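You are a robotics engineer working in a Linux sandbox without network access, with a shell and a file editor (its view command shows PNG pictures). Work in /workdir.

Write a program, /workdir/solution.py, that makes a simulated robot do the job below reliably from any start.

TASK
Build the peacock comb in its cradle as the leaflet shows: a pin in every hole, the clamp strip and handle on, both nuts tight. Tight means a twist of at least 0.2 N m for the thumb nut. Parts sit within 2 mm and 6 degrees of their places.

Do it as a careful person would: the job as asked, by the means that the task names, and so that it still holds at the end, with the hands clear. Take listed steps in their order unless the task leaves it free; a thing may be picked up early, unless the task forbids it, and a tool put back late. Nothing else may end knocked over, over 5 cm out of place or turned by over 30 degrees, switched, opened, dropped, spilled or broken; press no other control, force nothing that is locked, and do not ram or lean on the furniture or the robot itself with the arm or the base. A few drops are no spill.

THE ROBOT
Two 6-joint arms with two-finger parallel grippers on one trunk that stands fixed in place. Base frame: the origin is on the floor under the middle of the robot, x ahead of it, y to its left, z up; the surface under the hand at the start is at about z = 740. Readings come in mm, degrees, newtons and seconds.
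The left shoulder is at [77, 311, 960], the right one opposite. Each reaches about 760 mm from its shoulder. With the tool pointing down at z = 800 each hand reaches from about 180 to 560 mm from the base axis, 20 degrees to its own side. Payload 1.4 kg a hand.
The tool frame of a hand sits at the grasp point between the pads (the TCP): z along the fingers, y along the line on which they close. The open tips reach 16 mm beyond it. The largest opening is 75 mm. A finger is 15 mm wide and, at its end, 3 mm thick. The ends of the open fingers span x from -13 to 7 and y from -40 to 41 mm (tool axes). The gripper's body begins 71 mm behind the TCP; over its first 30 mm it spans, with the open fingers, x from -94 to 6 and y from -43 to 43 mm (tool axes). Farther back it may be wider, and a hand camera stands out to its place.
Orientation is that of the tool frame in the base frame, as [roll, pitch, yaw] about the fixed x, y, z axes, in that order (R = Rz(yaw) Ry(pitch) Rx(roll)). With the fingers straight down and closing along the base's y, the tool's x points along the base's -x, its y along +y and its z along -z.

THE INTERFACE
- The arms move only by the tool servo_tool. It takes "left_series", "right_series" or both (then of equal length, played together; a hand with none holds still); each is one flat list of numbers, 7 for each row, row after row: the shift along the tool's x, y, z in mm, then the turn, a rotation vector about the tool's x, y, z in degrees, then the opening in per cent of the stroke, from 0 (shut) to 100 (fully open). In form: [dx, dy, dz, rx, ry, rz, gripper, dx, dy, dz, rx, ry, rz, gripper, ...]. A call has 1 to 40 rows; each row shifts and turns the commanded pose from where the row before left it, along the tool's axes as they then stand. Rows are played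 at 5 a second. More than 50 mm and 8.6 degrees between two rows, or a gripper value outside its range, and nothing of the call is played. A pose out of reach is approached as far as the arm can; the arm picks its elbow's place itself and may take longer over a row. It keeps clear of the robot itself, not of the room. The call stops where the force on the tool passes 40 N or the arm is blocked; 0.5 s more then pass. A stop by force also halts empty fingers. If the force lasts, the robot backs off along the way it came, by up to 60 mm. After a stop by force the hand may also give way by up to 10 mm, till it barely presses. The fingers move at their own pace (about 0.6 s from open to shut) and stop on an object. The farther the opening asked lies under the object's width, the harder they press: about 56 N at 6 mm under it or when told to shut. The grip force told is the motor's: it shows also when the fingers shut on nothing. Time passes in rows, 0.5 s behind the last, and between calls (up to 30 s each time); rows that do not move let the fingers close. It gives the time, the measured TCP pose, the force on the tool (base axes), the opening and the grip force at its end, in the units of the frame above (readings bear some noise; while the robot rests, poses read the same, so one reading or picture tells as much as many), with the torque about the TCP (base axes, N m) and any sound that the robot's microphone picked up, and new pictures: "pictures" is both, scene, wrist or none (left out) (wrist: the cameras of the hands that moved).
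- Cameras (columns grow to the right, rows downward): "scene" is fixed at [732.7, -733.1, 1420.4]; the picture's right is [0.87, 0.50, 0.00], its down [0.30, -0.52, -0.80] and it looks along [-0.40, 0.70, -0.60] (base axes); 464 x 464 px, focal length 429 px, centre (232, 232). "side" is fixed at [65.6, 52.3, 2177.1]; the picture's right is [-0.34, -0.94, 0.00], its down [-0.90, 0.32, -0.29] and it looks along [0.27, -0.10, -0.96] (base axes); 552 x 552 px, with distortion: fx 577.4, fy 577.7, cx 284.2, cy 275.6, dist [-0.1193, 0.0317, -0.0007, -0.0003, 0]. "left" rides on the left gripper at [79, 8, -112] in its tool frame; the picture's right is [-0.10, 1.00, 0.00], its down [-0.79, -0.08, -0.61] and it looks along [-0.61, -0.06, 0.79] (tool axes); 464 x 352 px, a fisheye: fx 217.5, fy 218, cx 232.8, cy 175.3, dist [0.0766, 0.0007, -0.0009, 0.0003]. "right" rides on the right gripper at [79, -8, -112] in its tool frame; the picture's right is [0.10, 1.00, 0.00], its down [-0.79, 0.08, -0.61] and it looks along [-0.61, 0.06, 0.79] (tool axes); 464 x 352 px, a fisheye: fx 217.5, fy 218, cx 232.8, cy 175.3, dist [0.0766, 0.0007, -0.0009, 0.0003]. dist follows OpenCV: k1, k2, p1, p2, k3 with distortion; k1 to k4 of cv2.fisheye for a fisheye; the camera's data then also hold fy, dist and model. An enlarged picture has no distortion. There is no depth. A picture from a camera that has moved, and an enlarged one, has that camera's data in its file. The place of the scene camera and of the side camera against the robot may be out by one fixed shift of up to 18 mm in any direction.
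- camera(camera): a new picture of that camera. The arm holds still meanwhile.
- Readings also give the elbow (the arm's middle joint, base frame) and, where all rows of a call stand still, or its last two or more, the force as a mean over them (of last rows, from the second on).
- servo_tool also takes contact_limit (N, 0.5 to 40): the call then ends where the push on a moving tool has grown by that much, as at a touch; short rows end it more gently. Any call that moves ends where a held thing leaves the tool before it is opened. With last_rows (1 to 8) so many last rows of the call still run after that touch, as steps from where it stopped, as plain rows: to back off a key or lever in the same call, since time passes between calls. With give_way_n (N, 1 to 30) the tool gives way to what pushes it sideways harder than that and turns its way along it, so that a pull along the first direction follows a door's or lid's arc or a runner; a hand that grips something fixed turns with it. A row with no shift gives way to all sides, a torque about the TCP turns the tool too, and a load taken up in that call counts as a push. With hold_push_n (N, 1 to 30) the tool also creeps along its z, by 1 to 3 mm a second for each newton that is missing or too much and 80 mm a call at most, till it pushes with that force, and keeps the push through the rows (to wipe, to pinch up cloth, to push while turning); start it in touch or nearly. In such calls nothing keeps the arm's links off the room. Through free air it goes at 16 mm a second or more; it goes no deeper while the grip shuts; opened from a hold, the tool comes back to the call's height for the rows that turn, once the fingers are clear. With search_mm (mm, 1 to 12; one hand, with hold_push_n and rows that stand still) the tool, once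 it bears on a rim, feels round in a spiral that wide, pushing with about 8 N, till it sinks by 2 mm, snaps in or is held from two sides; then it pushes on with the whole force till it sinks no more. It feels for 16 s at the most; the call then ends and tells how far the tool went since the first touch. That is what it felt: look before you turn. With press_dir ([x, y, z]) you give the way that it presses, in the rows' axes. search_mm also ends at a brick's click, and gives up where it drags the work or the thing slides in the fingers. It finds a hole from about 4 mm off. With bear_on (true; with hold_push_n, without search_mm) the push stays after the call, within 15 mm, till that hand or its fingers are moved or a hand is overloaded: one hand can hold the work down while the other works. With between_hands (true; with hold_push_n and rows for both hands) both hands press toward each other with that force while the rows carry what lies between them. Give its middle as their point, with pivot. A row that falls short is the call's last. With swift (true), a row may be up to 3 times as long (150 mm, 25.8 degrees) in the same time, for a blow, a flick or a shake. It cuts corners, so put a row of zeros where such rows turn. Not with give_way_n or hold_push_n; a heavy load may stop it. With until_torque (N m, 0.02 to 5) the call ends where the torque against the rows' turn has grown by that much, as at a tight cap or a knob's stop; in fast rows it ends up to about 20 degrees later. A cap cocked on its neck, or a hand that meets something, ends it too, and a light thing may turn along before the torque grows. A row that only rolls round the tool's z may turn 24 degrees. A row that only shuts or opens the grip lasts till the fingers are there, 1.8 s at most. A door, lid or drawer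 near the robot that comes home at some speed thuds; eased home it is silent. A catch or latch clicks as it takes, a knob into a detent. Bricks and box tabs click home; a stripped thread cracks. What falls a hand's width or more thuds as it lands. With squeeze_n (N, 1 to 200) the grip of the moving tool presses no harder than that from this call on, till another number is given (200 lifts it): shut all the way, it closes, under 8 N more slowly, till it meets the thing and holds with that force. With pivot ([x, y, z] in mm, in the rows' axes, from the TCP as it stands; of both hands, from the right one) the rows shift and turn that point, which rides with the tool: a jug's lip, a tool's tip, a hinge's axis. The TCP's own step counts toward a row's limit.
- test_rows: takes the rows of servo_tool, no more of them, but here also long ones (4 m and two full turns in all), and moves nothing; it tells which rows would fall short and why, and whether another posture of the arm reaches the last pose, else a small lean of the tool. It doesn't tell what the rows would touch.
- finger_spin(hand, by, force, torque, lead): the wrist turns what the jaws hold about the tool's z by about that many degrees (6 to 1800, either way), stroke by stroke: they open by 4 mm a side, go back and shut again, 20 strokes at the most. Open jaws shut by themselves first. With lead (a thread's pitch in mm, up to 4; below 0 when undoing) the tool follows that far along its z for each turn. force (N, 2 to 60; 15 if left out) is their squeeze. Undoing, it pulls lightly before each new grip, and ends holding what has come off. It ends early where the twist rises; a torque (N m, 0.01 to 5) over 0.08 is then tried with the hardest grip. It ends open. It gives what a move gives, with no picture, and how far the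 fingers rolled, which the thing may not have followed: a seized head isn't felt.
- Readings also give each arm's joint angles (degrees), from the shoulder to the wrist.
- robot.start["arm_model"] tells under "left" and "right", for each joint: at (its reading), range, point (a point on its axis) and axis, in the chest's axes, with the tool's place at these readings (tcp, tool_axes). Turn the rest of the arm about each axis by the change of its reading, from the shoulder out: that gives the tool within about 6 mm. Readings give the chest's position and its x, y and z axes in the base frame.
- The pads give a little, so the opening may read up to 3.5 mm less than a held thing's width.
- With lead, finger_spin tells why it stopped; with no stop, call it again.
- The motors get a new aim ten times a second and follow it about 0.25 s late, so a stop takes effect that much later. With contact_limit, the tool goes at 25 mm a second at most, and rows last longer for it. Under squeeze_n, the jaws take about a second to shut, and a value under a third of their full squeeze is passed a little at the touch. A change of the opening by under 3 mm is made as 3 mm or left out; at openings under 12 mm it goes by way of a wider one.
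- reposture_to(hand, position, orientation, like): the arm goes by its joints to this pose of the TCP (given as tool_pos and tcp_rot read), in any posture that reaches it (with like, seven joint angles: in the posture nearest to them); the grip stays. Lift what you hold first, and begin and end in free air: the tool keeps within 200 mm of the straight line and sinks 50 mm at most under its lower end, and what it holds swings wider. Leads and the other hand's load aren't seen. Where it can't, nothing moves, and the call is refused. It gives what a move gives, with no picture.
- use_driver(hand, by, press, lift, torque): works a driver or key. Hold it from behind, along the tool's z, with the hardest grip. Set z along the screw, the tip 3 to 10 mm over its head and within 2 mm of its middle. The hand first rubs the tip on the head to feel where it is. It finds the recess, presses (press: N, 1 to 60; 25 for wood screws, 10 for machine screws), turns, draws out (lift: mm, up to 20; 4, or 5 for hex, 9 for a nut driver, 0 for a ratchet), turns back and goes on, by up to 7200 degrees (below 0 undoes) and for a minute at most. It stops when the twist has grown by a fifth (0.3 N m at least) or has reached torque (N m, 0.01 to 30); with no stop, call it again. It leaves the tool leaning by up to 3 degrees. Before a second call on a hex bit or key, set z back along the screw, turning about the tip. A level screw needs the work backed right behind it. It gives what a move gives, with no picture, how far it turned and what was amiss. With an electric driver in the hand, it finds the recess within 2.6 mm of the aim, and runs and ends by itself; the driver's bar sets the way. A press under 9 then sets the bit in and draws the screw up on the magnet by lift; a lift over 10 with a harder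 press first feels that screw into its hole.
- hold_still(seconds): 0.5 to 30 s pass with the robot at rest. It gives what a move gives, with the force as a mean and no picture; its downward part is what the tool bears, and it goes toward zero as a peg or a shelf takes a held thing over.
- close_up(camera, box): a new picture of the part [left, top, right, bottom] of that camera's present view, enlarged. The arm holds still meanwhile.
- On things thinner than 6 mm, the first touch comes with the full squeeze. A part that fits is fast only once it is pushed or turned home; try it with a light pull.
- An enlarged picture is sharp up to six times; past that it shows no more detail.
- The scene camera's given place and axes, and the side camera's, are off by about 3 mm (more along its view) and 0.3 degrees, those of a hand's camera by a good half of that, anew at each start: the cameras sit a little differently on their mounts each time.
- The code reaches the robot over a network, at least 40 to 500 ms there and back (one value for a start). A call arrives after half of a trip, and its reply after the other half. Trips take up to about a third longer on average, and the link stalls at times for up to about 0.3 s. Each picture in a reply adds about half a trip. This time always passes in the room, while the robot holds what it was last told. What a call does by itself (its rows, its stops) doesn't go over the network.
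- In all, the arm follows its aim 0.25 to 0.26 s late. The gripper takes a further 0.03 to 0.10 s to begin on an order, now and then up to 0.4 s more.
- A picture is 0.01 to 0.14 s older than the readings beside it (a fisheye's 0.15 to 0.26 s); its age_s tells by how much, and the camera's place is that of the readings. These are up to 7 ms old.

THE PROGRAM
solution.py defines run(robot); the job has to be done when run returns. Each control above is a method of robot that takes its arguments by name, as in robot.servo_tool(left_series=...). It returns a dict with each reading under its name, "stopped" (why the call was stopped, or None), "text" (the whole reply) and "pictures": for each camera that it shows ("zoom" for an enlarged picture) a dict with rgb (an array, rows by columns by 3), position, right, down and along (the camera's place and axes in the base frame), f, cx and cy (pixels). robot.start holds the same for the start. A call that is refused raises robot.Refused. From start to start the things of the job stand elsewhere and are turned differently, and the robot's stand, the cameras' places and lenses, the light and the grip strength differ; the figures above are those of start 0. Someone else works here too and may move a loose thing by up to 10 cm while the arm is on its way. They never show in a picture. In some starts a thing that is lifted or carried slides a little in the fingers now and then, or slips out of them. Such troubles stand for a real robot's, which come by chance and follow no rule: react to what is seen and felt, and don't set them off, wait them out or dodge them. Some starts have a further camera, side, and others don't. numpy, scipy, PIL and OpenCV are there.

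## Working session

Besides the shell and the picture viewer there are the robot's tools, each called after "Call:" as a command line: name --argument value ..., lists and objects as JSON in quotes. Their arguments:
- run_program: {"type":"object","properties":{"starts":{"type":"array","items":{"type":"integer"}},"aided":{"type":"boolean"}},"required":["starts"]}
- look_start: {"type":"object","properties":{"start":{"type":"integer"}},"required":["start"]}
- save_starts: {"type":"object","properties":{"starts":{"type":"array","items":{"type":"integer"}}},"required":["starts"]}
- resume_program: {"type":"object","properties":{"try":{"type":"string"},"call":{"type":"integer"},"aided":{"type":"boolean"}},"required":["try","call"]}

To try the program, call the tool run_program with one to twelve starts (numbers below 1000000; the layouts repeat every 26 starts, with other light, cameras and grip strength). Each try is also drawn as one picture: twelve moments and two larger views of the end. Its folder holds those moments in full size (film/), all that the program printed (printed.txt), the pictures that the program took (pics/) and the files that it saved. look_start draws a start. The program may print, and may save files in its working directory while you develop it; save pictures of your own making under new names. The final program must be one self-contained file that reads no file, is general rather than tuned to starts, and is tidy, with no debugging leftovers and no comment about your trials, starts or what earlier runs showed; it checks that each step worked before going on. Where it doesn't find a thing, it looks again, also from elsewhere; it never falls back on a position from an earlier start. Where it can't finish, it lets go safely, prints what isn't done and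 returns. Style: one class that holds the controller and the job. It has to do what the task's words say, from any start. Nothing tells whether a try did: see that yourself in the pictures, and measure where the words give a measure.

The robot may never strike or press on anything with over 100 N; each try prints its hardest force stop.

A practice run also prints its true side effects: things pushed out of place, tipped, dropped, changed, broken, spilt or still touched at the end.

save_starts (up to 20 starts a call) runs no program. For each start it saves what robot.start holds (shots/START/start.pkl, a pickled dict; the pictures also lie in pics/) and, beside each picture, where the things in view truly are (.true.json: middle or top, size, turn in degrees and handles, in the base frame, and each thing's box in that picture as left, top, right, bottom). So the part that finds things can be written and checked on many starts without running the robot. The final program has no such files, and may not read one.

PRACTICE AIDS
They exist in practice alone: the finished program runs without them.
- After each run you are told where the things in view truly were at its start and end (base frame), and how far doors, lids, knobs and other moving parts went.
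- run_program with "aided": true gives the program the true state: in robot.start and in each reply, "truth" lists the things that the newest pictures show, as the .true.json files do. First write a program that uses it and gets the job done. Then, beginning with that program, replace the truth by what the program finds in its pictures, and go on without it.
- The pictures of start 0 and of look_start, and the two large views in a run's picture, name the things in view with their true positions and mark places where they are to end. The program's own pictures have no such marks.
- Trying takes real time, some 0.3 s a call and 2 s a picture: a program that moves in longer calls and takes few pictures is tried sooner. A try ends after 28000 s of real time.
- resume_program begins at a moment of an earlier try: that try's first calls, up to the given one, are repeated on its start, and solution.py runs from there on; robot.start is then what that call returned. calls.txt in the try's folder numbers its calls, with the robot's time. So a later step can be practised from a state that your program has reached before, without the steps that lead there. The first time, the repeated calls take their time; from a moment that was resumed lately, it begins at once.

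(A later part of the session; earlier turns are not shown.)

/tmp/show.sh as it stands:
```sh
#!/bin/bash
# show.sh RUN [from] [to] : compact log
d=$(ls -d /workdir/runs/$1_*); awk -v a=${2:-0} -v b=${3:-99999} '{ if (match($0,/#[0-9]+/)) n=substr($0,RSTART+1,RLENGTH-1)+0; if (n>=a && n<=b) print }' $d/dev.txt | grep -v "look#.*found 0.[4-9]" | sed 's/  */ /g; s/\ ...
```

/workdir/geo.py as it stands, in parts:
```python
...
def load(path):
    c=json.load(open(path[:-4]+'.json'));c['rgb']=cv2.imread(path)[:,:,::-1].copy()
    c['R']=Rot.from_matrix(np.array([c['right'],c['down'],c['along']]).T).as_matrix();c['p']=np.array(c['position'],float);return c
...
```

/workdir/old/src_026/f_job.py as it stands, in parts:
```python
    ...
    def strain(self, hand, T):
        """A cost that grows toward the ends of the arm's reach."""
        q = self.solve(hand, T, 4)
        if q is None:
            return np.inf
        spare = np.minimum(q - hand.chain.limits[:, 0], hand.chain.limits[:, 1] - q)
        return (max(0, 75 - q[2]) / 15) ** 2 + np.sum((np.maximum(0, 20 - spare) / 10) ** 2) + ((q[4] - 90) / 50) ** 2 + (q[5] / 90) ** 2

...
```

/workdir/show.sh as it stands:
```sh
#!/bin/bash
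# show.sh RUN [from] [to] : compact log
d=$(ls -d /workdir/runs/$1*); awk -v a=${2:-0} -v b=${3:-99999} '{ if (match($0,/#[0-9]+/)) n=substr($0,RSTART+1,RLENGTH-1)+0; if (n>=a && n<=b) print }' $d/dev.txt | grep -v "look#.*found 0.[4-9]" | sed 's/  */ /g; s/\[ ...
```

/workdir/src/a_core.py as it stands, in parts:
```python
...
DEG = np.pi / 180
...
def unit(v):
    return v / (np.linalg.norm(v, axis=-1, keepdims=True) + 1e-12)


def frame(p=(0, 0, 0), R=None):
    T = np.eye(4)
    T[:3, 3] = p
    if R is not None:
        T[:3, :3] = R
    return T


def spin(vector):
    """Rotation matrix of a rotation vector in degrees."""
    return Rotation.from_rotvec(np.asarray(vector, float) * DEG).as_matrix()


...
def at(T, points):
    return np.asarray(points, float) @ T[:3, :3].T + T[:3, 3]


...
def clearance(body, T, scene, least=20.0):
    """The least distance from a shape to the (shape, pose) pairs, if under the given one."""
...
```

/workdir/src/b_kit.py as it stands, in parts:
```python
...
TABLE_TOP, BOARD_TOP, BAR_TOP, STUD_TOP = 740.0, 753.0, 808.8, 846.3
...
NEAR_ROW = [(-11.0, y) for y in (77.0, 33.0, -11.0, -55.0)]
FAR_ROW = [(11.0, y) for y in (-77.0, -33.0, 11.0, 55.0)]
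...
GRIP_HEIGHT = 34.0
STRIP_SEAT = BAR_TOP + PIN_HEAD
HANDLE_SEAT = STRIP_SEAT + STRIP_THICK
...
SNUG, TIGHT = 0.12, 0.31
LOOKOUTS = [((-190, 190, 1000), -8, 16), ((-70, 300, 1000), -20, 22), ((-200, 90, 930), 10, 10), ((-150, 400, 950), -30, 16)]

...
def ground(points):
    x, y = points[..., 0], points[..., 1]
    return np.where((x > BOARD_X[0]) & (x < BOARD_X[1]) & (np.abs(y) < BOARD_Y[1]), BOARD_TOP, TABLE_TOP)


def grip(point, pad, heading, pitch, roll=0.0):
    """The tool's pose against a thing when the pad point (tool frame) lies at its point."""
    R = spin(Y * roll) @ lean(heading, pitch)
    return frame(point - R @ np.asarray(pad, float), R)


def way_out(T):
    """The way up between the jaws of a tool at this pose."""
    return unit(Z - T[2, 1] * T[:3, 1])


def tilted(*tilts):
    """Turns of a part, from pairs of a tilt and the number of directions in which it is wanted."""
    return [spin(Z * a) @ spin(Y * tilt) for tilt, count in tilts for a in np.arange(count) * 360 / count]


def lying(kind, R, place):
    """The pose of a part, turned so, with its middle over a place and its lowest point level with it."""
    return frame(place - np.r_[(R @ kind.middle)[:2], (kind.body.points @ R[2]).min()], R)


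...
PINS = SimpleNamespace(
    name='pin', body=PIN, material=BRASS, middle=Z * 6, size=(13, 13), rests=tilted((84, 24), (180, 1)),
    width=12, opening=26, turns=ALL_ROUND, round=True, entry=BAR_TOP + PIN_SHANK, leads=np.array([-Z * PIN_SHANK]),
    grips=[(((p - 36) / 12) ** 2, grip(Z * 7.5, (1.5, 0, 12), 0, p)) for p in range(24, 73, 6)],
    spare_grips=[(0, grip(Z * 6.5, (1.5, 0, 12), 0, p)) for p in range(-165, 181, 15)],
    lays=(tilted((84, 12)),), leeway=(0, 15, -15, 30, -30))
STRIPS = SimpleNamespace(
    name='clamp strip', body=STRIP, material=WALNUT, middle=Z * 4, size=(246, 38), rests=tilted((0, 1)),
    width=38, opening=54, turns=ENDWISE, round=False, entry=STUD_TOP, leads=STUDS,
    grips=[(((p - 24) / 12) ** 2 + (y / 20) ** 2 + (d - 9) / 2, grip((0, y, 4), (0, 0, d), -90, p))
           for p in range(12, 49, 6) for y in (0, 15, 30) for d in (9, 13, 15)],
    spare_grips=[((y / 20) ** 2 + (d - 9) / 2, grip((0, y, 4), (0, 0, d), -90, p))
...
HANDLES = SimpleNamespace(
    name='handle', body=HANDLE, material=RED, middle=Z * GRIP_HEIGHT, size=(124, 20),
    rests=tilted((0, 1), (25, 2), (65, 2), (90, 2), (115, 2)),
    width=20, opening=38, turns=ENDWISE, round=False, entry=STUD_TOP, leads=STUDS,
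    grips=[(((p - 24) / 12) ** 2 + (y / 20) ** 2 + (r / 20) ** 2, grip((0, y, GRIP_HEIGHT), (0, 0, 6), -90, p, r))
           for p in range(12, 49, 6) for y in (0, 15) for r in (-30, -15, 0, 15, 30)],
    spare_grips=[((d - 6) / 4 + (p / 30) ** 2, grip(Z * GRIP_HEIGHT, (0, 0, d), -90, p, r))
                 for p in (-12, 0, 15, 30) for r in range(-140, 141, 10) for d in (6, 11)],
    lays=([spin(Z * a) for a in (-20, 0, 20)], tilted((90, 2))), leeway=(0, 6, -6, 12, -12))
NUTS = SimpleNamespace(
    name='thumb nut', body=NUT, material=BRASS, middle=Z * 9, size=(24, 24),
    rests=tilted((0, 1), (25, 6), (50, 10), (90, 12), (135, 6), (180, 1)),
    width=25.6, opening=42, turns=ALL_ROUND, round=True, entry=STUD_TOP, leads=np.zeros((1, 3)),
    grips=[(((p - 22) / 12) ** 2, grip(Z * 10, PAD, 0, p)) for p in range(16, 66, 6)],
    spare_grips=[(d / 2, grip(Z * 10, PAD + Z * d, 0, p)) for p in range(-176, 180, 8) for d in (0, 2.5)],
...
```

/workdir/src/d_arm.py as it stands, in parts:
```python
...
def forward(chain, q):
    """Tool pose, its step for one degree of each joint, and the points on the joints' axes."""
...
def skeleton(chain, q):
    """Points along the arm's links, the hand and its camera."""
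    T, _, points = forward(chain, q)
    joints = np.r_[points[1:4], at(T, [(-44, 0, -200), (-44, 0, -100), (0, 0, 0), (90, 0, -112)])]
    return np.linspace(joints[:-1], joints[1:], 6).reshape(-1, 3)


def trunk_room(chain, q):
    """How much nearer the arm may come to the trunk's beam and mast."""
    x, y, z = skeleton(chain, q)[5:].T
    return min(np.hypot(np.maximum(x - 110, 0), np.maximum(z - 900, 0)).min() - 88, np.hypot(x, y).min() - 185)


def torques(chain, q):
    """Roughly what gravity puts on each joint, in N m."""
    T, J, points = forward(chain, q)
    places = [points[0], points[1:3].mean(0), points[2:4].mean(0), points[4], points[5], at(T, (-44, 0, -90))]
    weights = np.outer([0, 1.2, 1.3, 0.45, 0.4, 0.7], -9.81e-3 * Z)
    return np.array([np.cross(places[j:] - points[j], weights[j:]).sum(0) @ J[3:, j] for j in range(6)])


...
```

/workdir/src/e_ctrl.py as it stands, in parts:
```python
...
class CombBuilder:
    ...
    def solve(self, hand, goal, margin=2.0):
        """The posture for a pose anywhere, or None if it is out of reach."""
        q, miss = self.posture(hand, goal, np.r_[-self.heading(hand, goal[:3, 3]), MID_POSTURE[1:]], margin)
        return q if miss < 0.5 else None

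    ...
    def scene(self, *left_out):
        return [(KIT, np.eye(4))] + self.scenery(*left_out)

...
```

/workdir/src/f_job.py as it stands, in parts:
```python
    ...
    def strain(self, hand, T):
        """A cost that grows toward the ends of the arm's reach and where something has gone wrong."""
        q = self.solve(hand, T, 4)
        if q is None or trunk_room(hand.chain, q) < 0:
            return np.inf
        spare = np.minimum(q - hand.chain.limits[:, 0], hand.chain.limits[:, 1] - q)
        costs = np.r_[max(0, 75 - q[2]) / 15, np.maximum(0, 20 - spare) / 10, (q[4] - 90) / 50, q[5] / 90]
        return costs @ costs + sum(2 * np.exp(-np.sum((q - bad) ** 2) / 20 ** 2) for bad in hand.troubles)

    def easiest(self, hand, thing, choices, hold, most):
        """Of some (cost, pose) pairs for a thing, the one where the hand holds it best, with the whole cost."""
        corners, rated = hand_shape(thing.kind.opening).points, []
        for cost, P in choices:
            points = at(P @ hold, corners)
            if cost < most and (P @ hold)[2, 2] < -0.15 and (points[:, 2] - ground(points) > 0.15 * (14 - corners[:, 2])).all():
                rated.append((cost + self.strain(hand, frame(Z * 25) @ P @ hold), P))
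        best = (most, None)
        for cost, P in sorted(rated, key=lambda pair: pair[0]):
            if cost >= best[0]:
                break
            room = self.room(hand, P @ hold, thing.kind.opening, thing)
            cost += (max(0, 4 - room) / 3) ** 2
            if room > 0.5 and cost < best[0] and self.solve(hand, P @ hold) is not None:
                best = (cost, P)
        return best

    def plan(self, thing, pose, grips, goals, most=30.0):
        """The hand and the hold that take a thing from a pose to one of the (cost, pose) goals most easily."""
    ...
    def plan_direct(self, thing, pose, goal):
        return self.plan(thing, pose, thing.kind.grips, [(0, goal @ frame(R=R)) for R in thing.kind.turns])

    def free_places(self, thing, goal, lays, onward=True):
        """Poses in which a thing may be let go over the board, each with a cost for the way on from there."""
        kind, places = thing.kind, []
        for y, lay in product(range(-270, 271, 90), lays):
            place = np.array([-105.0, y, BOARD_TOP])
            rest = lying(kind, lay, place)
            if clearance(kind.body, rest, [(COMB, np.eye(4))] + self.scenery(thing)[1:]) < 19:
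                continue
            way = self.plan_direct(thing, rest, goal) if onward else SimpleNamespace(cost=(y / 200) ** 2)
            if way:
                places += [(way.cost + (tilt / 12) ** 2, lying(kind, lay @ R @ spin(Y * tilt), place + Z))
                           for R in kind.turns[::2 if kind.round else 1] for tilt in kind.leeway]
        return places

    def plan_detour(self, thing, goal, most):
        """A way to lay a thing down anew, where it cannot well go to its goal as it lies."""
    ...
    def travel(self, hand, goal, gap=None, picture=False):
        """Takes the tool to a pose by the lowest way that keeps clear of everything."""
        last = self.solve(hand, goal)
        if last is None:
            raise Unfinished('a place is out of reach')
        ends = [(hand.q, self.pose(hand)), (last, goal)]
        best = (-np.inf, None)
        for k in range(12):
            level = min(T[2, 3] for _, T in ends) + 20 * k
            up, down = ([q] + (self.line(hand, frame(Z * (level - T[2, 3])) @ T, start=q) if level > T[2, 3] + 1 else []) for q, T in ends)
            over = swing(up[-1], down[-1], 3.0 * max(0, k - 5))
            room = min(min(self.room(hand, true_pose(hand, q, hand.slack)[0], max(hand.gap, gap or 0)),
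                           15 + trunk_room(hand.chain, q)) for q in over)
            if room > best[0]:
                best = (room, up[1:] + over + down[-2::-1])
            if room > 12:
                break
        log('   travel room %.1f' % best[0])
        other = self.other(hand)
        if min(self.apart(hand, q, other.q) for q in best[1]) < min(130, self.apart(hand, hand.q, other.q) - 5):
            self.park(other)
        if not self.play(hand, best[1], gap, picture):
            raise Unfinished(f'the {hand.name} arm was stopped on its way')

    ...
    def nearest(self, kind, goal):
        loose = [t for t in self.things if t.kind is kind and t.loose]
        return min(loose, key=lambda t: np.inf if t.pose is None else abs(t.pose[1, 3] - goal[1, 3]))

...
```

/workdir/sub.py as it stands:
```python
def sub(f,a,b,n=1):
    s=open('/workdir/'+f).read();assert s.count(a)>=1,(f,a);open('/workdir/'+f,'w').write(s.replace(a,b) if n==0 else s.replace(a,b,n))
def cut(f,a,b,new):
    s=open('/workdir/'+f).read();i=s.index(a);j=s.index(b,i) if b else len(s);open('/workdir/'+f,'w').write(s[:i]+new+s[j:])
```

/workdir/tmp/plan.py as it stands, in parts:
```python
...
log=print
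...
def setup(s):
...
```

View /workdir/runs/027_start1/film.png

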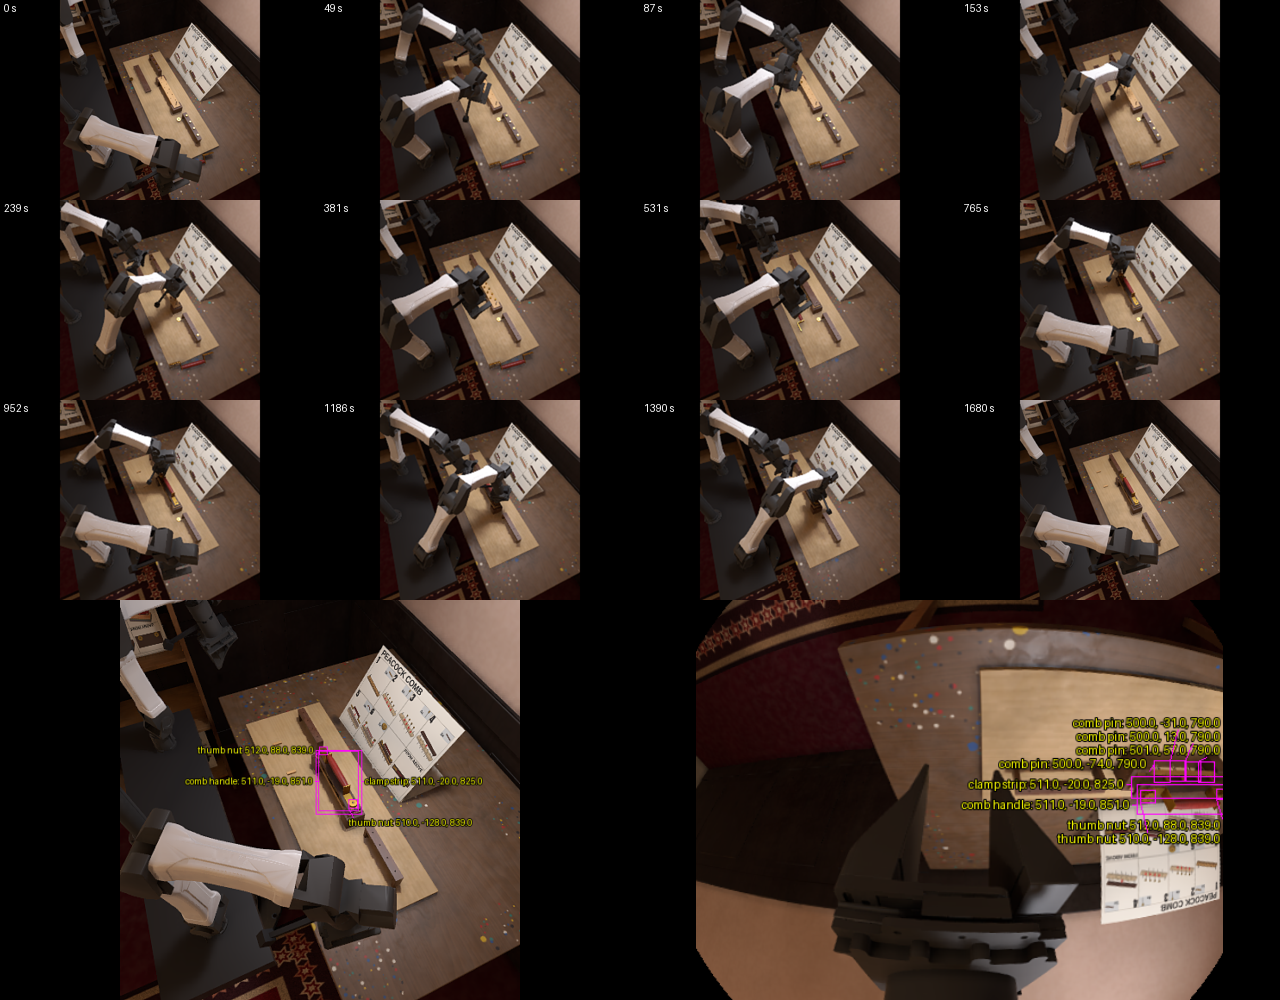

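```bash
cd /workdir; sed -i 's|d=$(ls -d /workdir/runs/$1\*)|d=/workdir/runs/$1|' show.sh; ./show.sh 027_start1 363 392 | grep -vE "look#|snap" | cut -c1-190; echo; n=$(grep -B30 MISHAP runs/027_start4/dev.txt | grep -oE "^#[0-9]+" | tail -1 | tr -d '#'); ./show.sh 027_start4 $((n-4)) $((n+14)) | grep -vE "look#" | cut -c1-190
```

```text
 grip [-0.77 33.34 15.41] [-0. -0.98 -0.18]
#364 r t557 r4 at [-108.5 -92.4 793.4] err [-0. -0.2 -4.9 -0.1 0.1 0.1] dq [-0. -2.5 -1.5 4. 0. -0.] F [-0.1, 0.2, -2.4] [0.02, -0.05, 0.03] gap 19.8 54.2
 travel room 20.0
#366 r t572 r57 at [-114.4 -91.7 807.1] err [-0.3 -0.9 -4.3 -0.5 1. 0.6] dq [19.9 -3.5 65.6 -135.9 54.5 -10.9] F [-1.0, -1.4, 1.1] [0.03, 0.05, 0.02] gap 19.8 53.8
 measure handle [-109.31 -91.8 771.17] [0.11 0.01 0.99] moved [0.11 -0.77 0.43 -0.27 -0.79 -0.34] found 0.48 n 639 2
 grip [0. 32.9 15.39] [-0.01 -0.98 -0.19]
 !! call 369 servo_tool None ["right hand out of reach, approached as far as the arm can: row 4 (row 4: the arm would meet the robot's body; short by 5.0 mm and 0.0 degrees)", 'the right for
#369 r t574 r3 at [-113.1 -90.1 801.4] err [0.6 0.1 7.3 -0.4 0. 0.2] dq [0.1 3.6 -1.5 -2.2 0.3 0.8] F [-0.1, -0.3, 3.1] [-0.05, 0.01, -0.01] gap 19.8 54.8
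 !! call 371 servo_tool None ['the right forearm leant on something, up to 5 N']
#371 r t577 r4 at [-113. -90.2 799.] err [3.1 3.9 7.9 1. -0.5 0.3] dq [0. 1.7 0. 0. 0. 0.] F [0.2, -0.1, 2.8] [0.03, 0.0, -0.04] gap 19.8 54.0
#372 r t579 r0 at [-113.2 -90.6 798.7] err [-0.1 -0.4 -0.3 -0.1 0.1 -0.1] dq F [-0.4, 1.6, 2.0] [0.01, 0.0, -0.08] gap 37.6 0.2
#373 r t581 r3 at [-147.9 -90. 816.9] err [3.3 2.2 6.1 0.6 -0.2 0.1] dq [5.9 -4.9 6.2 2.3 5.2 4.6] F [1.9, -0.4, -2.8] [0.04, -0.03, -0.03] gap 37.6 0.0
 travel room 20.0
#374 l t583 r3 at [-189.3 190.8 998.1] err [0.7 0.8 -1.9 -0. 0.2 -0.] dq [0.3 0.4 0.4 0. 0.2 0.4] F [0.3, -0.2, 1.8] [-0.01, -0.03, 0.01] gap 74.9 0.3
 travel room 16.4
#376 r t593 r41 at [-188.1 -190.5 1003.8] err [1.9 -0.5 3.9 0.5 -0.6 0.1] dq [-38.5 -44. -45.7 134.6 -50.2 75.] F [-0.4, 0.5, -1.8] [-0.02, -0.01, 0.0] gap 74.9 0.0
 examine thumb nut [-16.37 -183.03 753.08] -> [-16.54 -182.99 753.27] [0.05 -0.01 1.] merit 0.40 found 0.40 n 136
 examine thumb nut [-175.44 222.52 752.92] -> [-175.73 221.51 753.71] [0. 0.03 1.] merit 0.39 found 0.39 n 160
 examine handle [-130.84 -97.12 753.] -> [-151.27 -90.57 764.24] [1. 0. 0.] merit 0.48 found 0.52 n 611
 sits 176.61784583802302 -64.55398774057278 89.84244293878959
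PLAN handle DETOUR right 5.6829351570799265 [-0.17 -0. -0.99] [0.96 -0. -0.28] [-108.55 -90. 755.15]
 travel room 20.0
#385 r t612 r22 at [-109.6 -89.1 816.9] err [-1.1 1.4 2.3 -0.1 0. 0.2] dq [14. 50.4 -26.4 0.7 -7.5 -68.3] F [-3.6, -1.9, 1.0] [-0.06, -0.04, -0.03] gap 37.6 0.1
 measure handle [-151.48 -90.91 764.17] [1. 0. 0.] moved [-0.22 -0.34 -0.07 0.32 0.09 0.02] found 0.37 n 404 1
#387 r t614 r2 at [-111.7 -89.4 791.9] err [1.2 1.5 1. 0.1 -0.2 0.1] dq [-0.1 1.4 3.7 -5.2 -0.4 0.] F [-0.2, 0.3, 1.5] [-0.04, 0.0, -0.01] gap 37.6 0.1
 measure handle [-151.62 -91.04 764.15] [1. 0. 0.] moved [-0.14 -0.13 -0.02 0.04 0.03 -0.05] found 0.40 n 395 1
#389 r t617 r4 at [-117.2 -89. 776.4] err [-1.7 2. 0.4 0. -0.3 0.3] dq [0.1 1. 2. -2.8 -0.1 0.3] F [-1.6, -1.0, 1.3] [-0.01, 0.04, 0.04] gap 37.6 0.1
#390 r t618 r1 at [-116.2 -89.3 776.] err [-0.5 2. 0.1 -0. -0.1 0.3] dq [-0.8 0. 0. 0. -1. -0.7] F [0.8, 0.9, -0.3] [-0.02, -0.02, -0.01] gap 37.6 0.2
#391 r t620 r1 at [-115. -91.1 776.1] err [0.9 0.1 1.1 0. -0.3 -0.1] dq [0. 0.2 0. 0. 0.6 0.3] F [-0.8, -0.5, 1.8] [0.03, 0.04, 0.03] gap 37.6 0.1
#392 r t621 r1 at [-116.4 -91.4 774.7] err [-0.7 -0. -0.1 -0.2 0.3 -0.1] dq [0. 0.2 0. 0. 0. 0.3] F [-2.3, -0.8, 1.1] [0.01, -0.02, 0.01] gap 37.6 0.1

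 measure thumb nut [0.45 107.5 832.45] [-0. 0. 1.] moved [0.45 -0.5 0.06 -0.08 -0.14 -0.] found 0.42 n 228 1
 snap 119 thumb nut
#563 l t1033 r0 at [-1.4 104.7 853.9] err [0.2 -0.3 0.3 -0.1 -0. -0.] dq F [-3.1, 2.1, -0.4] [-0.06, 0.01, -0.01] gap 37.5 0.0
#564 l t1036 r3 at [-2.4 104.9 892.5] err [-0.9 0. -1.4 0.1 0.1 0.] dq [-0. -0.7 -7.9 8.6 -0. -0.] F [-0.1, -0.3, -2.6] [-0.01, -0.02, 0.05] gap 37.5 0.0
 sits 45.63906458399788 -84.8714019789594 3.7257262595644804
PLAN thumb nut direct right 2.429271259542271 [0.59 0. -0.81] [0.62 0.17 -0.77] [0. -108. 838.]
 travel room 13.8
 travel room 18.2
#565 l t1044 r27 at [-220.3 459.1 1001.6] err [0.3 0.2 1.6 0.3 -0.1 0.2] dq [-59.8 -54.2 50.5 -1. -25. -86.6] F [2.1, -0.5, 2.5] [-0.01, 0.04, 0.01] gap 37.5 0.0
 MOVED thumb nut [434.0, -54.0, 760.0] 26.0 0
#566 r t1050 r21 at [-51.5 -104.7 812.8] err [-0.6 0.6 -0.1 -0.2 0.3 0.2] dq [58.6 31.8 11.4 -62.9 20.8 43.7] F [-0.1, -0.5, 1.8] [-0.02, 0.05, 0.02] gap 41.8 0.1
 wide [-39.23 -108.44 756.29] found 0.08 for 0.02
 measure thumb nut [-39.23 -108.44 756.29] [-0. 0.02 1.] moved [6.32 -3.32 3.16 -1.53 -3.97 0.1] found 0.08 n 159 1
 snap 120 thumb nut
MISHAP the thumb nut is not where it was
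 travel room 20.0
#568 l t1055 r19 at [-188.1 188.6 998.9] err [1.9 -1.4 -1.1 0.1 0. 0.2] dq [58.9 4. -3.4 -1.5 9.9 39.3] F [-1.5, 1.6, -2.1] [-0.01, -0.03, -0.07] gap 74.5 0.0
 travel room 16.2
#569 r t1061 r21 at [-191.2 -190.9 1000.9] err [-1.2 -0.9 0.9 -0. -0.4 -0.1] dq [-8.4 -31.5 -11.6 60.9 -12.4 -12.4] F [-0.2, 1.0, -1.0] [0.0, -0.1, -0.01] gap 74.8 0.0
 examine thumb nut [-45.55 -105.12 753.13] -> [-52.24 -109.08 752.44] [0.15 -0.09 0.98] merit 0.04 found 0.05 n 141
 snap 121 thumb nut
 examine thumb nut [0. -108. 838.] -> [-7.82 -110.37 831.91] [0.17 -0. 0.99] merit 0.06 found 0.11 n 122
 snap 122 thumb nut
 examine thumb nut [-75.67 -33.55 753.] -> [-77.44 -34.05 753.2] [0.07 -0.01 1.] merit 0.44 found 0.44 n 150
 snap 123 thumb nut
 sits 107.079033868597 -84.79870141934941 4.064904895811672
PLAN thumb nut direct right 0.668104534549076 [0.41 0.01 -0.91] [0.41 0.23 -0.88] [0. -108. 838.]
 travel room 20.0
#578 r t1069 r14 at [-81.1 -35.6 813.9] err [-0.5 -1.1 -0.2 0.3 0.4 0.1] dq [16.3 39.9 -7.1 -37.4 9.6 21.8] F [-2.3, -2.4, 0.3] [0.01, 0.05, 0.05] gap 41.8 0.0
 measure thumb nut [-77.17 -33.83 753.23] [0.06 -0. 1.] moved [0.27 0.23 0.03 -0.37 -0.47 0.02] found 0.35 n 192 1
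 snap 124 thumb nut
#580 r t1072 r2 at [-80.4 -34.3 790.6] err [-0. -0.3 0.5 0. 0.2 -0.1] dq [0.6 2.7 1.6 -4.7 1.2 0.2] F [-0.2, -0.8, 0.9] [0.01, 0.01, 0.01] gap 41.8 0.0
```

```bash
cd /workdir; ./show.sh 027_start1 393 412 | grep -vE "look#|snap" | cut -c1-150 | grep -E "^#|measure|examine|!!|PLAN" | tail -14; python3 - <<'E'
exec(open('tmp/plan.py').read().split("if __name__")[0])
b,y0=setup(1);h=b.hands[1]
D=pickle.load(open('runs/027_start1/log.pkl','rb'))
for d in D:
    if d['kind']=='play' and d['n'] in (366,369,371,399,400,401,402,403,404) and d['h']=='right':
        for q in (d['q'],d['cmd']):
            T,_,p=forward(h.chain,q);print(d['n'],q.round(1),'room %.0f'%trunk_room(h.chain,q),p[3].round(),p[4].round(),p[5].round(),at(T,(-44,0,-200)).round(),T[:3,3].round())
chain,B,F=pickle.load(open('tmp/pr.pkl','rb'))
def wd(q):
    T,_,p=forward(chain,q);return np.array([np.hypot(max(x-110,0),max(z-900,0)) for x,y,z in p[3:]])
w=np.array([wd(q) for q in F]);print(np.sort(w,0)[[0,3,10,30,100]])
print([round(trunk_room(chain,q)) for q in B if trunk_room(chain,q)>-12])
E
```

```text
#393 r t622 r0 at [-116.3 -91.4 774.6] err [0.1 0.1 -0.1 -0. -0.1 0.] dq F [-1.8, -2.5, 0.5] [-0.05, 0.02, 0.02] gap 19.8 54.0
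#395 r t624 r4 at [-115.5 -90.6 797.3] err [1.3 1.2 -2.4 0. 0. 0.] dq [-0. -2.5 -1.5 4. 0. -0.] F [-0.3, -0.2, -3.4] [0.0, -0.04, -0.01] gap 19.8 53.7
#397 r t639 r57 at [-116.9 -91.2 807.4] err [-1.5 -0.4 -3.3 -0.6 1. 0.6] dq [19.6 -2. 64.3 -135.8 54.9 -11.3] F [-0.9, -1.2, 1.0] [-0.04, 0.05, 0.0] g
 measure handle [-106.52 -90.38 770.51] [0.06 0.01 1.] moved [4.08 0.1 -1.18 -0.09 -3.81 -0.22] found 0.48 n 652 2
#400 r t642 r3 at [-117.8 -90.7 793.6] err [-0.8 0.3 -1.9 -0.4 0.4 0.3] dq [-0.3 -0.1 -1. 4.9 -1.2 3.4] F [-1.3, -1.0, -0.6] [-0.04, -0.05, -0.02] gap
#401 r t643 r1 at [-118.3 -91.6 791.6] err [-0.1 -0.4 -0.9 0.3 0. -0.1] dq [0. 0.2 0. 0. 0. 0.] F [-1.4, -0.7, 1.7] [0.01, 0.05, 0.04] gap 19.8 54.2
#402 r t645 r0 at [-118.4 -92. 791.6] err [-0.1 -0.4 -0. -0.2 0.1 -0.1] dq F [-0.8, 0.0, 1.6] [0.04, 0.01, -0.01] gap 37.6 0.0
#403 r t647 r3 at [-155. -93. 810.1] err [0.8 -0.7 4.5 0.3 -0.4 -0.1] dq [6. -5.7 5.8 3.9 5.1 5.2] F [0.6, 0.6, -2.8] [0.02, -0.02, 0.06] gap 37.6 0.0
#404 l t649 r3 at [-190.5 189.7 1000.1] err [-0.5 -0.3 0.1 -0.1 0.2 0.] dq [-0. -0.4 -0.6 0.3 0.1 -0.1] F [0.0, 0.3, -1.3] [-0.02, 0.0, 0.0] gap 74.9 
#406 r t659 r39 at [-188.7 -190.6 1001.4] err [1.3 -0.6 1.4 0. 0. 0.] dq [-39.1 -42.3 -46.1 128.7 -49.8 70.8] F [-1.1, 0.3, -1.7] [-0.07, 0.01, 0.04] 
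 examine thumb nut [-16.54 -182.99 753.27] -> [-16.35 -182.99 753.16] [0.05 -0.01 1.] merit 0.41 found 0.41 n 137
 examine thumb nut [-175.73 221.51 753.71] -> [-175.46 222.52 752.94] [0.01 0.04 1.] merit 0.41 found 0.41 n 158
366 [ 51.4  47.6 141.7 -70.8 138.5 -70.4] room 8 [ 206. -116.  886.] [258. -51. 886.] [280. -66. 840.] [215. -65. 862.] [ 404. -111.  800.]
366 [ 51.9  48.1 140.7 -71.8 139.6 -70.6] room 7 [ 207. -112.  885.] [259. -46. 887.] [281. -61. 841.] [215. -60. 861.] [ 406. -107.  804.]
369 [ 51.7  49.3 140.7 -71.8 138.6 -70.2] room 6 [ 206. -114.  880.] [258. -48. 880.] [280. -63. 834.] [215. -63. 856.] [ 405. -108.  795.]
369 [ 52.2  51.9 139.3 -73.6 139.4 -69.6] room 5 [ 206. -111.  871.] [258. -45. 872.] [280. -60. 826.] [214. -59. 847.] [ 405. -105.  787.]
371 [ 51.2  49.4 140.7 -71.1 138.  -70.2] room 6 [ 208. -115.  880.] [261. -50. 879.] [282. -65. 833.] [217. -65. 855.] [ 406. -111.  793.]
371 [ 51.7  51.7 140.4 -71.7 138.6 -70.3] room 5 [ 205. -116.  871.] [257. -50. 868.] [278. -67. 822.] [213. -66. 845.] [ 401. -113.  781.]
400 [ 51.5  47.5 141.  -65.6 137.2 -66.7] room 8 [ 207. -114.  887.] [259. -48. 880.] [279. -66. 834.] [215. -65. 859.] [ 401. -111.  787.]
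400 [ 51.5  47.8 140.5 -65.8 137.4 -66.5] room 7 [ 209. -112.  886.] [261. -47. 880.] [280. -64. 834.] [216. -63. 859.] [ 402. -109.  787.]
401 [ 51.4  47.7 141.1 -65.5 137.2 -66.4] room 8 [ 208. -115.  886.] [260. -49. 879.] [279. -67. 833.] [215. -66. 858.] [ 400. -113.  785.]
401 [ 51.9  49.  141.  -65.9 137.7 -66.7] room 7 [ 205. -115.  881.] [257. -49. 873.] [276. -67. 827.] [212. -66. 853.] [ 397. -113.  780.]
402 [ 51.6  47.6 141.1 -65.3 137.2 -66.4] room 8 [ 207. -114.  887.] [259. -48. 879.] [278. -66. 833.] [214. -65. 858.] [ 399. -111.  785.]
402 [ 51.9  49.  141.  -65.9 137.7 -66.7] room 7 [ 205. -115.  881.] [257. -49. 873.] [276. -67. 827.] [212. -66. 853.] [ 397. -113.  780.]
403 [ 57.3  41.2 147.3 -61.9 142.4 -61.6] room -21 [ 177. -117.  908.] [222. -47. 895.] [242. -68. 851.] [177. -67. 876.] [ 363. -114.  804.]
403 [ 58.3  41.6 147.5 -61.4 143.3 -61. ] room -26 [ 173. -116.  906.] [216. -46. 892.] [237. -67. 848.] [172. -66. 873.] [ 358. -114.  802.]
[[ 40.7   43.7   59.23]
 [ 63.47  63.76  68.19]
 [ 83.43  90.36  88.41]
 [106.63 110.84 103.17]
 [140.69 144.56 125.5 ]]
[3, -8, -10, -4, -12, -10, 2, -11, 2]
```

```bash
cd /workdir; python3 - <<'E'
exec(open('sub.py').read())
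J='src/f_job.py';C='src/e_ctrl.py';K='src/b_kit.py';A='src/d_arm.py'
cut(A,"def trunk_room","def torques",'''def trunk_room(chain, q):
    """How much nearer the arm may come to the trunk's beam and mast; the wrist needs more room than the hand."""
    x, y, z = skeleton(chain, q)[5:].T
    beam = np.hypot(np.maximum(x - 110, 0), np.maximum(z - 900, 0)) - np.linspace(115, 75, len(x))
    return min(beam.min(), np.hypot(x, y).min() - 175)


''')
E
python3 - <<'E'
exec(open('/workdir/dv.py').read())
chain,B,F=pickle.load(open('/workdir/tmp/pr.pkl','rb'))
print(skeleton(chain,B[0]).round().tolist())
E
```

```text
[[67.0, 281.0, 960.0], [81.0, 250.0, 1222.0], [148.0, 84.0, 1043.0], [145.0, 58.0, 1008.0], [199.0, 25.0, 930.0], [286.0, 19.0, 864.0], [70.0, 275.0, 1012.0], [94.0, 217.0, 1186.0], [147.0, 79.0, 1036.0], [156.0, 51.0, 992.0], [216.0, 24.0, 917.0], [288.0, 37.0, 887.0], [73.0, 269.0, 1065.0], [107.0, 184.0, 1150.0], [147.0, 74.0, 1029.0], [167.0, 45.0, 977.0], [234.0, 23.0, 904.0], [289.0, 55.0, 909.0], [75.0, 262.0, 1117.0], [121.0, 150.0, 1115.0], [146.0, 68.0, 1022.0], [177.0, 38.0, 961.0], [251.0, 21.0, 891.0], [290.0, 73.0, 931.0], [78.0, 256.0, 1169.0], [134.0, 117.0, 1079.0], [146.0, 63.0, 1015.0], [188.0, 32.0, 946.0], [269.0, 20.0, 878.0], [292.0, 91.0, 953.0], [81.0, 250.0, 1222.0], [148.0, 84.0, 1043.0], [145.0, 58.0, 1008.0], [199.0, 25.0, 930.0], [286.0, 19.0, 864.0], [293.0, 110.0, 976.0]]
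```

```bash
cd /workdir; python3 - <<'E'
exec(open('sub.py').read())
J='src/f_job.py';C='src/e_ctrl.py';K='src/b_kit.py';A='src/d_arm.py'
sub(A,"np.linspace(joints[:-1], joints[1:], 6).reshape(-1, 3)","np.linspace(joints[:-1], joints[1:], 6, axis=1).reshape(-1, 3)")
cut(A,"def trunk_room","def torques",'''def trunk_room(chain, q):
    """How much nearer the arm may come to the trunk's beam and mast; the wrist needs more room than the hand."""
    x, y, z = skeleton(chain, q)[6:].T
    beam = np.hypot(np.maximum(x - 110, 0), np.maximum(z - 900, 0)) - np.repeat([110, 110, 100, 80, 80], 6)
    return min(beam.min(), np.hypot(x, y).min() - 175)


''')
sub(C,"return q if miss < 0.5 else None","return q if miss < 0.5 and trunk_room(hand.chain, q) > 3 * margin else None")
sub(J,"if q is None or trunk_room(hand.chain, q) < 0:","if q is None:")
sub(J,"self.strain(hand, frame(Z * 25) @ P @ hold), P))","self.strain(hand, frame(way_out(P @ hold) * 35) @ P @ hold), P))")
sub(J,"self.solve(hand, P @ hold) is not None","self.solve(hand, P @ hold, 4) is not None")
sub(J,"15 + trunk_room(hand.chain, q))","8 + trunk_room(hand.chain, q))")
sub(J,"""        for y, lay in product(range(-270, 271, 90), lays):
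            place = np.array([-105.0, y, BOARD_TOP])
""","""        for (x, y), lay in product(LAY_BYS, lays):
            place = np.array([x, y, BOARD_TOP])
""")
sub(K,"LOOKOUTS =","LAY_BYS = [(-105, y) for y in range(-270, 271, 90)] + [(-55, -280), (-55, 280)]\nLOOKOUTS =")
sub(K,"lays=([spin(Z * a) for a in (-20, 0, 20)], tilted((90, 2)))","lays=([spin(Z * a) for a in (-32, -16, 0, 16, 32)], tilted((90, 2)))")
E
python3 - <<'E'
exec(open('/workdir/dv.py').read())
chain,B,F=pickle.load(open('/workdir/tmp/pr.pkl','rb'))
print(sorted(round(trunk_room(chain,q)) for q in B)[-12:],np.mean([trunk_room(chain,q)<6 for q in F]))
print(trunk_room(chain,np.array([51.7,49.3,140.7,-71.8,138.6,-70.2])*[-1,1,1,1,1,1]))
E
(python3 tmp/plan.py h 1 5 3 > tmp/p1.txt 2>&1 &  python3 tmp/plan.py ts 5 12 > tmp/p2.txt 2>&1; wait); cat tmp/p1.txt tmp/p2.txt | cut -c1-190
```

```text
[-11, -9, -9, -8, -7, -5, -5, -4, -3, 0, 7, 8] 0.11744853189335133
-80.0
START 1 -20.0
   handle [ -58. -411.] tilt 117 NONE 0.0s
     detour right 2.4 pick [ 0.02  0.12 -0.99] put [ 0.24 -0.   -0.97] x [-1.   0.1 -0. ] [ 0. -1.  0.] at [-139.  -90.  770.] [ 0.99 -0.   -0.1 ] 17.0s
   handle [-139.  -90.] tilt 96 NONE 0.0s
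     detour right 7.5 pick [-0.28 -0.   -0.96] put [ 0.79 -0.49 -0.37] x [ 0. -1.  0.] [-0.5 -0.8  0. ] at [-111.  -86.  756.] [ 0.18 -0.11  0.98] 16.5s
   handle [-105.  -90.] tilt 0 right 1.2 pick [ 0.42  0.22 -0.88] put [ 0.24  0.41 -0.88] x [-0.4 -0.8 -0.4] [ 0.1 -0.9 -0.4] at [  0.   0. 829.] [0. 0. 1.] 0.7s
START 5 -70.0
   handle [-175. -221.] tilt 0 right 1.9 pick [ 0.36  0.31 -0.88] put [ 0.24  0.41 -0.88] x [-0.2 -0.9 -0.4] [ 0.1 -0.9 -0.4] at [  0.   0. 829.] [0. 0. 1.] 0.9s
START 3 30.0
   handle [ -75. -355.] tilt 0 right 3.2 pick [-0.22 -0.5  -0.84] put [ 0.22  0.5  -0.84] x [-0.1  0.9 -0.5] [ 0.1 -0.9 -0.5] at [  0.   0. 829.] [0. 0. 1.] 1.7s
START 5 -70.0
   thumb nut [-188.  133.] tilt 90 NONE 0.1s
     detour right 1.5 pick [ 0.17  0.   -0.98] put [-0.   -0.45 -0.89] x [-1.   0.  -0.2] [-0.  -0.9  0.5] at [-105.  -83.  761.] [-0.  -0.8  0.6] 20.7s
   thumb nut [-105.  -83.] tilt 53 right 3.2 pick [ 0.14  0.34 -0.93] put [ 0.48  0.28 -0.83] x [-0.2  0.9  0.3] [-0.7 -0.4 -0.6] at [  0. 108. 838.] [0. 0. 1.] 1.0s
SWEEP left 3.6830720458706683 13 [ 0.45  0.14 -0.88]
   1.2s
   thumb nut [-42. 188.] tilt 0 right 1.6 pick [ 0.4   0.4  -0.83] put [ 0.54  0.14 -0.83] x [-0.6 -0.6 -0.6] [-0.8 -0.2 -0.6] at [   0. -108.  838.] [0. 0. 1.] 2.1s
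SWEEP right 6.244361022097647 18 [ 0.02  0.37 -0.93]
   1.0s
START 12 -70.0
   thumb nut [-190.  148.] tilt 20 NONE 0.4s
     detour left 0.8 pick [ 0.21  0.   -0.98] put [-0.14  0.   -0.99] x [-1.   0.  -0.2] [-1.   0.   0.1] at [-105.  180.  754.] [0. 0. 1.] 19.6s
   thumb nut [-105.  180.] tilt 0 left 0.3 pick [ 0.41 -0.23 -0.88] put [ 0.41 -0.23 -0.88] x [-0.8  0.4 -0.5] [-0.8  0.4 -0.5] at [  0. 108. 838.] [0. 0. 1.] 1.7s
SWEEP left 3.7038119728614305 15 [ 0.42  0.2  -0.88]
   1.2s
   thumb nut [ -62. -144.] tilt 0 right 0.0 pick [ 0.36  0.1  -0.93] put [ 0.36  0.1  -0.93] x [-0.9 -0.2 -0.4] [-0.9 -0.2 -0.4] at [   0. -108.  838.] [0. 0. 1.] 0.4s
SWEEP right 6.250209604478179 18 [ 0.07  0.37 -0.93]
   0.9s
```

```bash
cd /workdir; python3 - <<'E'
exec(open('sub.py').read())
J='src/f_job.py';C='src/e_ctrl.py';K='src/b_kit.py';A='src/d_arm.py'
sub(K,"""for y in (0, 15) for r in (-30, -15, 0, 15, 30)],
""","""for y in (0, 15) for r in (-30, -15, 0, 15, 30)]
    + [(2 + (d - 6) / 5 + ((p - 15) / 20) ** 2, grip(Z * GRIP_HEIGHT, (0, 0, d), -90, p, side * r))
       for p in (0, 15, 30) for side in (1, -1) for r in range(45, 90, 7) for d in (6, 11)],
""")
sub(K,"(-32, -16, 0, 16, 32)","(-30, 0, 30)")
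E
cat > tmp/rnd.py <<'E'
exec(open('tmp/plan.py').read().split("if __name__")[0])
which,seed,n=sys.argv[1],int(sys.argv[2]),int(sys.argv[3]);rng=np.random.default_rng(seed)
def settle(K,P):
    tilt=np.arccos(np.clip(P[2,2],-1,1))/DEG
    if K is PINS: to=84
    elif K is NUTS: to=0 if tilt<36 else 43 if tilt<70 else 90 if tilt<140 else 180
    elif K is HANDLES: to=0 if tilt<20 else 90
    else: to=0
    ax=unit(np.cross(Z,P[:3,2]));R=spin(ax*(to-tilt))@P[:3,:3]
    return lying(K,R,np.r_[at(P,K.middle)[:2],753])
for it in range(n):
    s=[0,5,9,3][it%4];b,y0=setup(s)
    K=dict(p=PINS,c=STRIPS,h=HANDLES,t=NUTS)[which]
    goal=dict(p=frame((*(NEAR_ROW+FAR_ROW)[rng.integers(8)],BAR_TOP)),c=frame(Z*STRIP_SEAT),h=frame(Z*HANDLE_SEAT),t=frame((0,rng.choice([-108,108]),838)))[which]
    if which!='p':
        for hole in NEAR_ROW+FAR_ROW:
            g=frame((*hole,BAR_TOP));t=b.nearest(PINS,g);t.pose=g;t.loose=False
    if which in 'ht': b.things[0].pose=frame(Z*STRIP_SEAT)
    if which=='t': b.things[1].pose=frame(Z*HANDLE_SEAT)
    t=b.nearest(K,goal)
    while 1:
        tilt=dict(p=84,c=0,h=rng.choice([0,90,-90]),t=rng.choice([0,0,43,90,180]))[which]
        yaw=rng.uniform(0,360) if K.round else rng.uniform(-60,60)
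        xy=np.array([rng.uniform(-200,100 if K.round else -40),rng.uniform(-380,380)]) if which!='c' else np.array([-105,200])+rng.uniform(-70,70,2)
        P=lying(K,spin(Z*yaw)@spin(Y*tilt),np.r_[xy,ground(xy)])
        if clearance(K.body,frame(Z*1.5)@P,b.scene(t))>1: break
    t.pose=P;out=[]
    for k in range(4):
        way=direct=b.plan_direct(t,t.pose,goal)
        if direct is None or direct.cost>5: way=b.plan_detour(t,goal,direct.cost-3 if direct else 60) or direct
        if way is None: out.append('FAIL');break
        out.append('%s%s %.1f'%('direct ' if way is direct else 'lay%d '%(np.arccos(np.clip(way.goal[2,2],-1,1))/DEG),way.hand.name[0],way.cost))
        if way is direct: break
        t.pose=settle(K,way.goal)
    print('y0',y0,'xy',xy.round(),'tilt',tilt,'yaw %.0f'%yaw,'goal',goal[:2,3],out,flush=True)
E
(python3 tmp/plan.py h 1 > tmp/p1.txt 2>&1; timeout 500 python3 tmp/rnd.py h 0 20 >> tmp/p1.txt 2>&1 &  timeout 500 python3 tmp/rnd.py t 0 24 > tmp/p2.txt 2>&1; wait); cat tmp/p1.txt tmp/p2.txt | cut -c1-190
```

```text
START 1 -20.0
   handle [ -58. -411.] tilt 117 NONE 0.0s
     detour right 2.4 pick [ 0.02  0.12 -0.99] put [ 0.24 -0.   -0.97] x [-1.   0.1 -0. ] [ 0. -1.  0.] at [-139.  -90.  770.] [ 0.99 -0.   -0.1 ] 8.8s
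   handle [-139.  -90.] tilt 96 right 5.8 pick [-0.27  0.26 -0.93] put [ 0.95  0.26 -0.17] x [-0.1 -1.  -0.2] [ 0.3 -1.  -0. ] at [  0.   0. 829.] [0. 0. 1.] 0.2s
     detour NONE 6.8s
y0 -20.0 xy [-172.  276.] tilt 90 yaw 28 goal [0. 0.] ['direct l 5.7']
y0 -70.0 xy [-102.  -88.] tilt 0 yaw 18 goal [0. 0.] ['direct r 2.4']
y0 80.0 xy [-85.  19.] tilt -90 yaw -44 goal [0. 0.] ['direct l 6.0']
y0 30.0 xy [-105. -123.] tilt -90 yaw -21 goal [0. 0.] ['direct r 6.3']
y0 -20.0 xy [-100. -316.] tilt 0 yaw -33 goal [0. 0.] ['direct r 1.7']
y0 -70.0 xy [ -60. -335.] tilt 90 yaw -31 goal [0. 0.] ['direct r 6.2']
y0 80.0 xy [ -73. -205.] tilt 90 yaw -6 goal [0. 0.] ['direct r 5.8']
y0 30.0 xy [-99. 325.] tilt 0 yaw -47 goal [0. 0.] ['direct l 1.5']
y0 -20.0 xy [-132.   91.] tilt 90 yaw -0 goal [0. 0.] ['direct l 5.7']
y0 -70.0 xy [-79.  -2.] tilt 90 yaw -5 goal [0. 0.] ['direct r 6.8']
y0 80.0 xy [-82. 160.] tilt 0 yaw -10 goal [0. 0.] ['direct l 2.6']
y0 30.0 xy [-52. 356.] tilt 0 yaw 27 goal [0. 0.] ['direct l 2.0']
y0 -20.0 xy [ -52. -178.] tilt 0 yaw 36 goal [0. 0.] ['direct r 2.2']
y0 -70.0 xy [ -85. -368.] tilt 0 yaw -57 goal [0. 0.] ['direct r 1.5']
y0 80.0 xy [-131.  354.] tilt 90 yaw -19 goal [0. 0.] ['direct l 7.1']
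y0 30.0 xy [-106.   41.] tilt 0 yaw -25 goal [0. 0.] ['direct r 1.6']
y0 -20.0 xy [-134.  242.] tilt 0 yaw -25 goal [0. 0.] ['direct l 2.8']
y0 -70.0 xy [-135.  312.] tilt 0 yaw -43 goal [0. 0.] ['direct l 3.6']
y0 80.0 xy [ -67. -372.] tilt 90 yaw -10 goal [0. 0.] ['direct r 6.2']
y0 30.0 xy [ -62. -335.] tilt 90 yaw -45 goal [0. 0.] ['direct r 5.6']
y0 -20.0 xy [-195.  238.] tilt 0 yaw 15 goal [  0. 108.] ['lay0 l 0.5', 'direct l 0.2']
y0 -70.0 xy [-37. 331.] tilt 90 yaw 263 goal [  0. 108.] ['lay8 l 1.8', 'direct l 0.3']
y0 80.0 xy [ -38. -152.] tilt 0 yaw 311 goal [  0. 108.] ['direct l 3.8']
y0 30.0 xy [ 99. 365.] tilt 90 yaw 138 goal [   0. -108.] ['lay8 l 2.8', 'direct r 0.3']
y0 -20.0 xy [ -83. -277.] tilt 90 yaw 248 goal [  0. 108.] ['lay8 r 2.2', 'direct l 0.3']
y0 -70.0 xy [-54. 296.] tilt 43 yaw 112 goal [  0. 108.] ['direct l 2.0']
y0 80.0 xy [-103.   72.] tilt 0 yaw 206 goal [  0. 108.] ['direct l 0.0']
y0 30.0 xy [-132.   94.] tilt 0 yaw 320 goal [   0. -108.] ['direct r 0.3']
y0 -20.0 xy [-128.  286.] tilt 180 yaw 283 goal [   0. -108.] ['lay97 l 5.4', 'lay8 l 1.4', 'direct r 0.0']
y0 -70.0 xy [-65. 225.] tilt 0 yaw 54 goal [   0. -108.] ['direct r 2.4']
y0 80.0 xy [-140. -311.] tilt 0 yaw 146 goal [   0. -108.] ['direct r 0.5']
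y0 30.0 xy [-140.  336.] tilt 0 yaw 242 goal [  0. 108.] ['direct l 0.0']
y0 -20.0 xy [ 78. -45.] tilt 0 yaw 226 goal [   0. -108.] ['lay0 r 10.1', 'direct r 0.0']
y0 -70.0 xy [-14. 376.] tilt 43 yaw 153 goal [  0. 108.] ['lay0 l 0.6', 'direct l 0.3']
y0 80.0 xy [-51.  22.] tilt 43 yaw 273 goal [  0. 108.] ['lay15 l 2.3', 'direct l 0.0']
y0 30.0 xy [ 78. 356.] tilt 0 yaw 262 goal [  0. 108.] ['direct l 0.3']
y0 -20.0 xy [  87. -267.] tilt 180 yaw 353 goal [   0. -108.] ['lay105 r 5.7', 'lay8 r 1.7', 'direct r 0.0']
y0 -70.0 xy [ -56. -203.] tilt 180 yaw 296 goal [  0. 108.] ['lay97 r 4.6', 'lay8 r 1.9', 'direct l 0.4']
y0 80.0 xy [-38. -44.] tilt 180 yaw 96 goal [  0. 108.] ['lay97 l 4.6', 'lay8 l 1.9', 'direct l 0.0']
y0 30.0 xy [ -16. -358.] tilt 0 yaw 264 goal [  0. 108.] ['lay0 r 0.0', 'direct l 0.0']
y0 -20.0 xy [-46. 326.] tilt 0 yaw 273 goal [  0. 108.] ['direct l 0.2']
y0 -70.0 xy [-97. -53.] tilt 180 yaw 24 goal [   0. -108.] ['lay97 r 4.6', 'lay8 r 1.5', 'direct r 0.0']
y0 80.0 xy [-127.  295.] tilt 43 yaw 93 goal [  0. 108.] ['direct l 0.6']
y0 30.0 xy [-24.  41.] tilt 0 yaw 104 goal [   0. -108.] ['FAIL']
```

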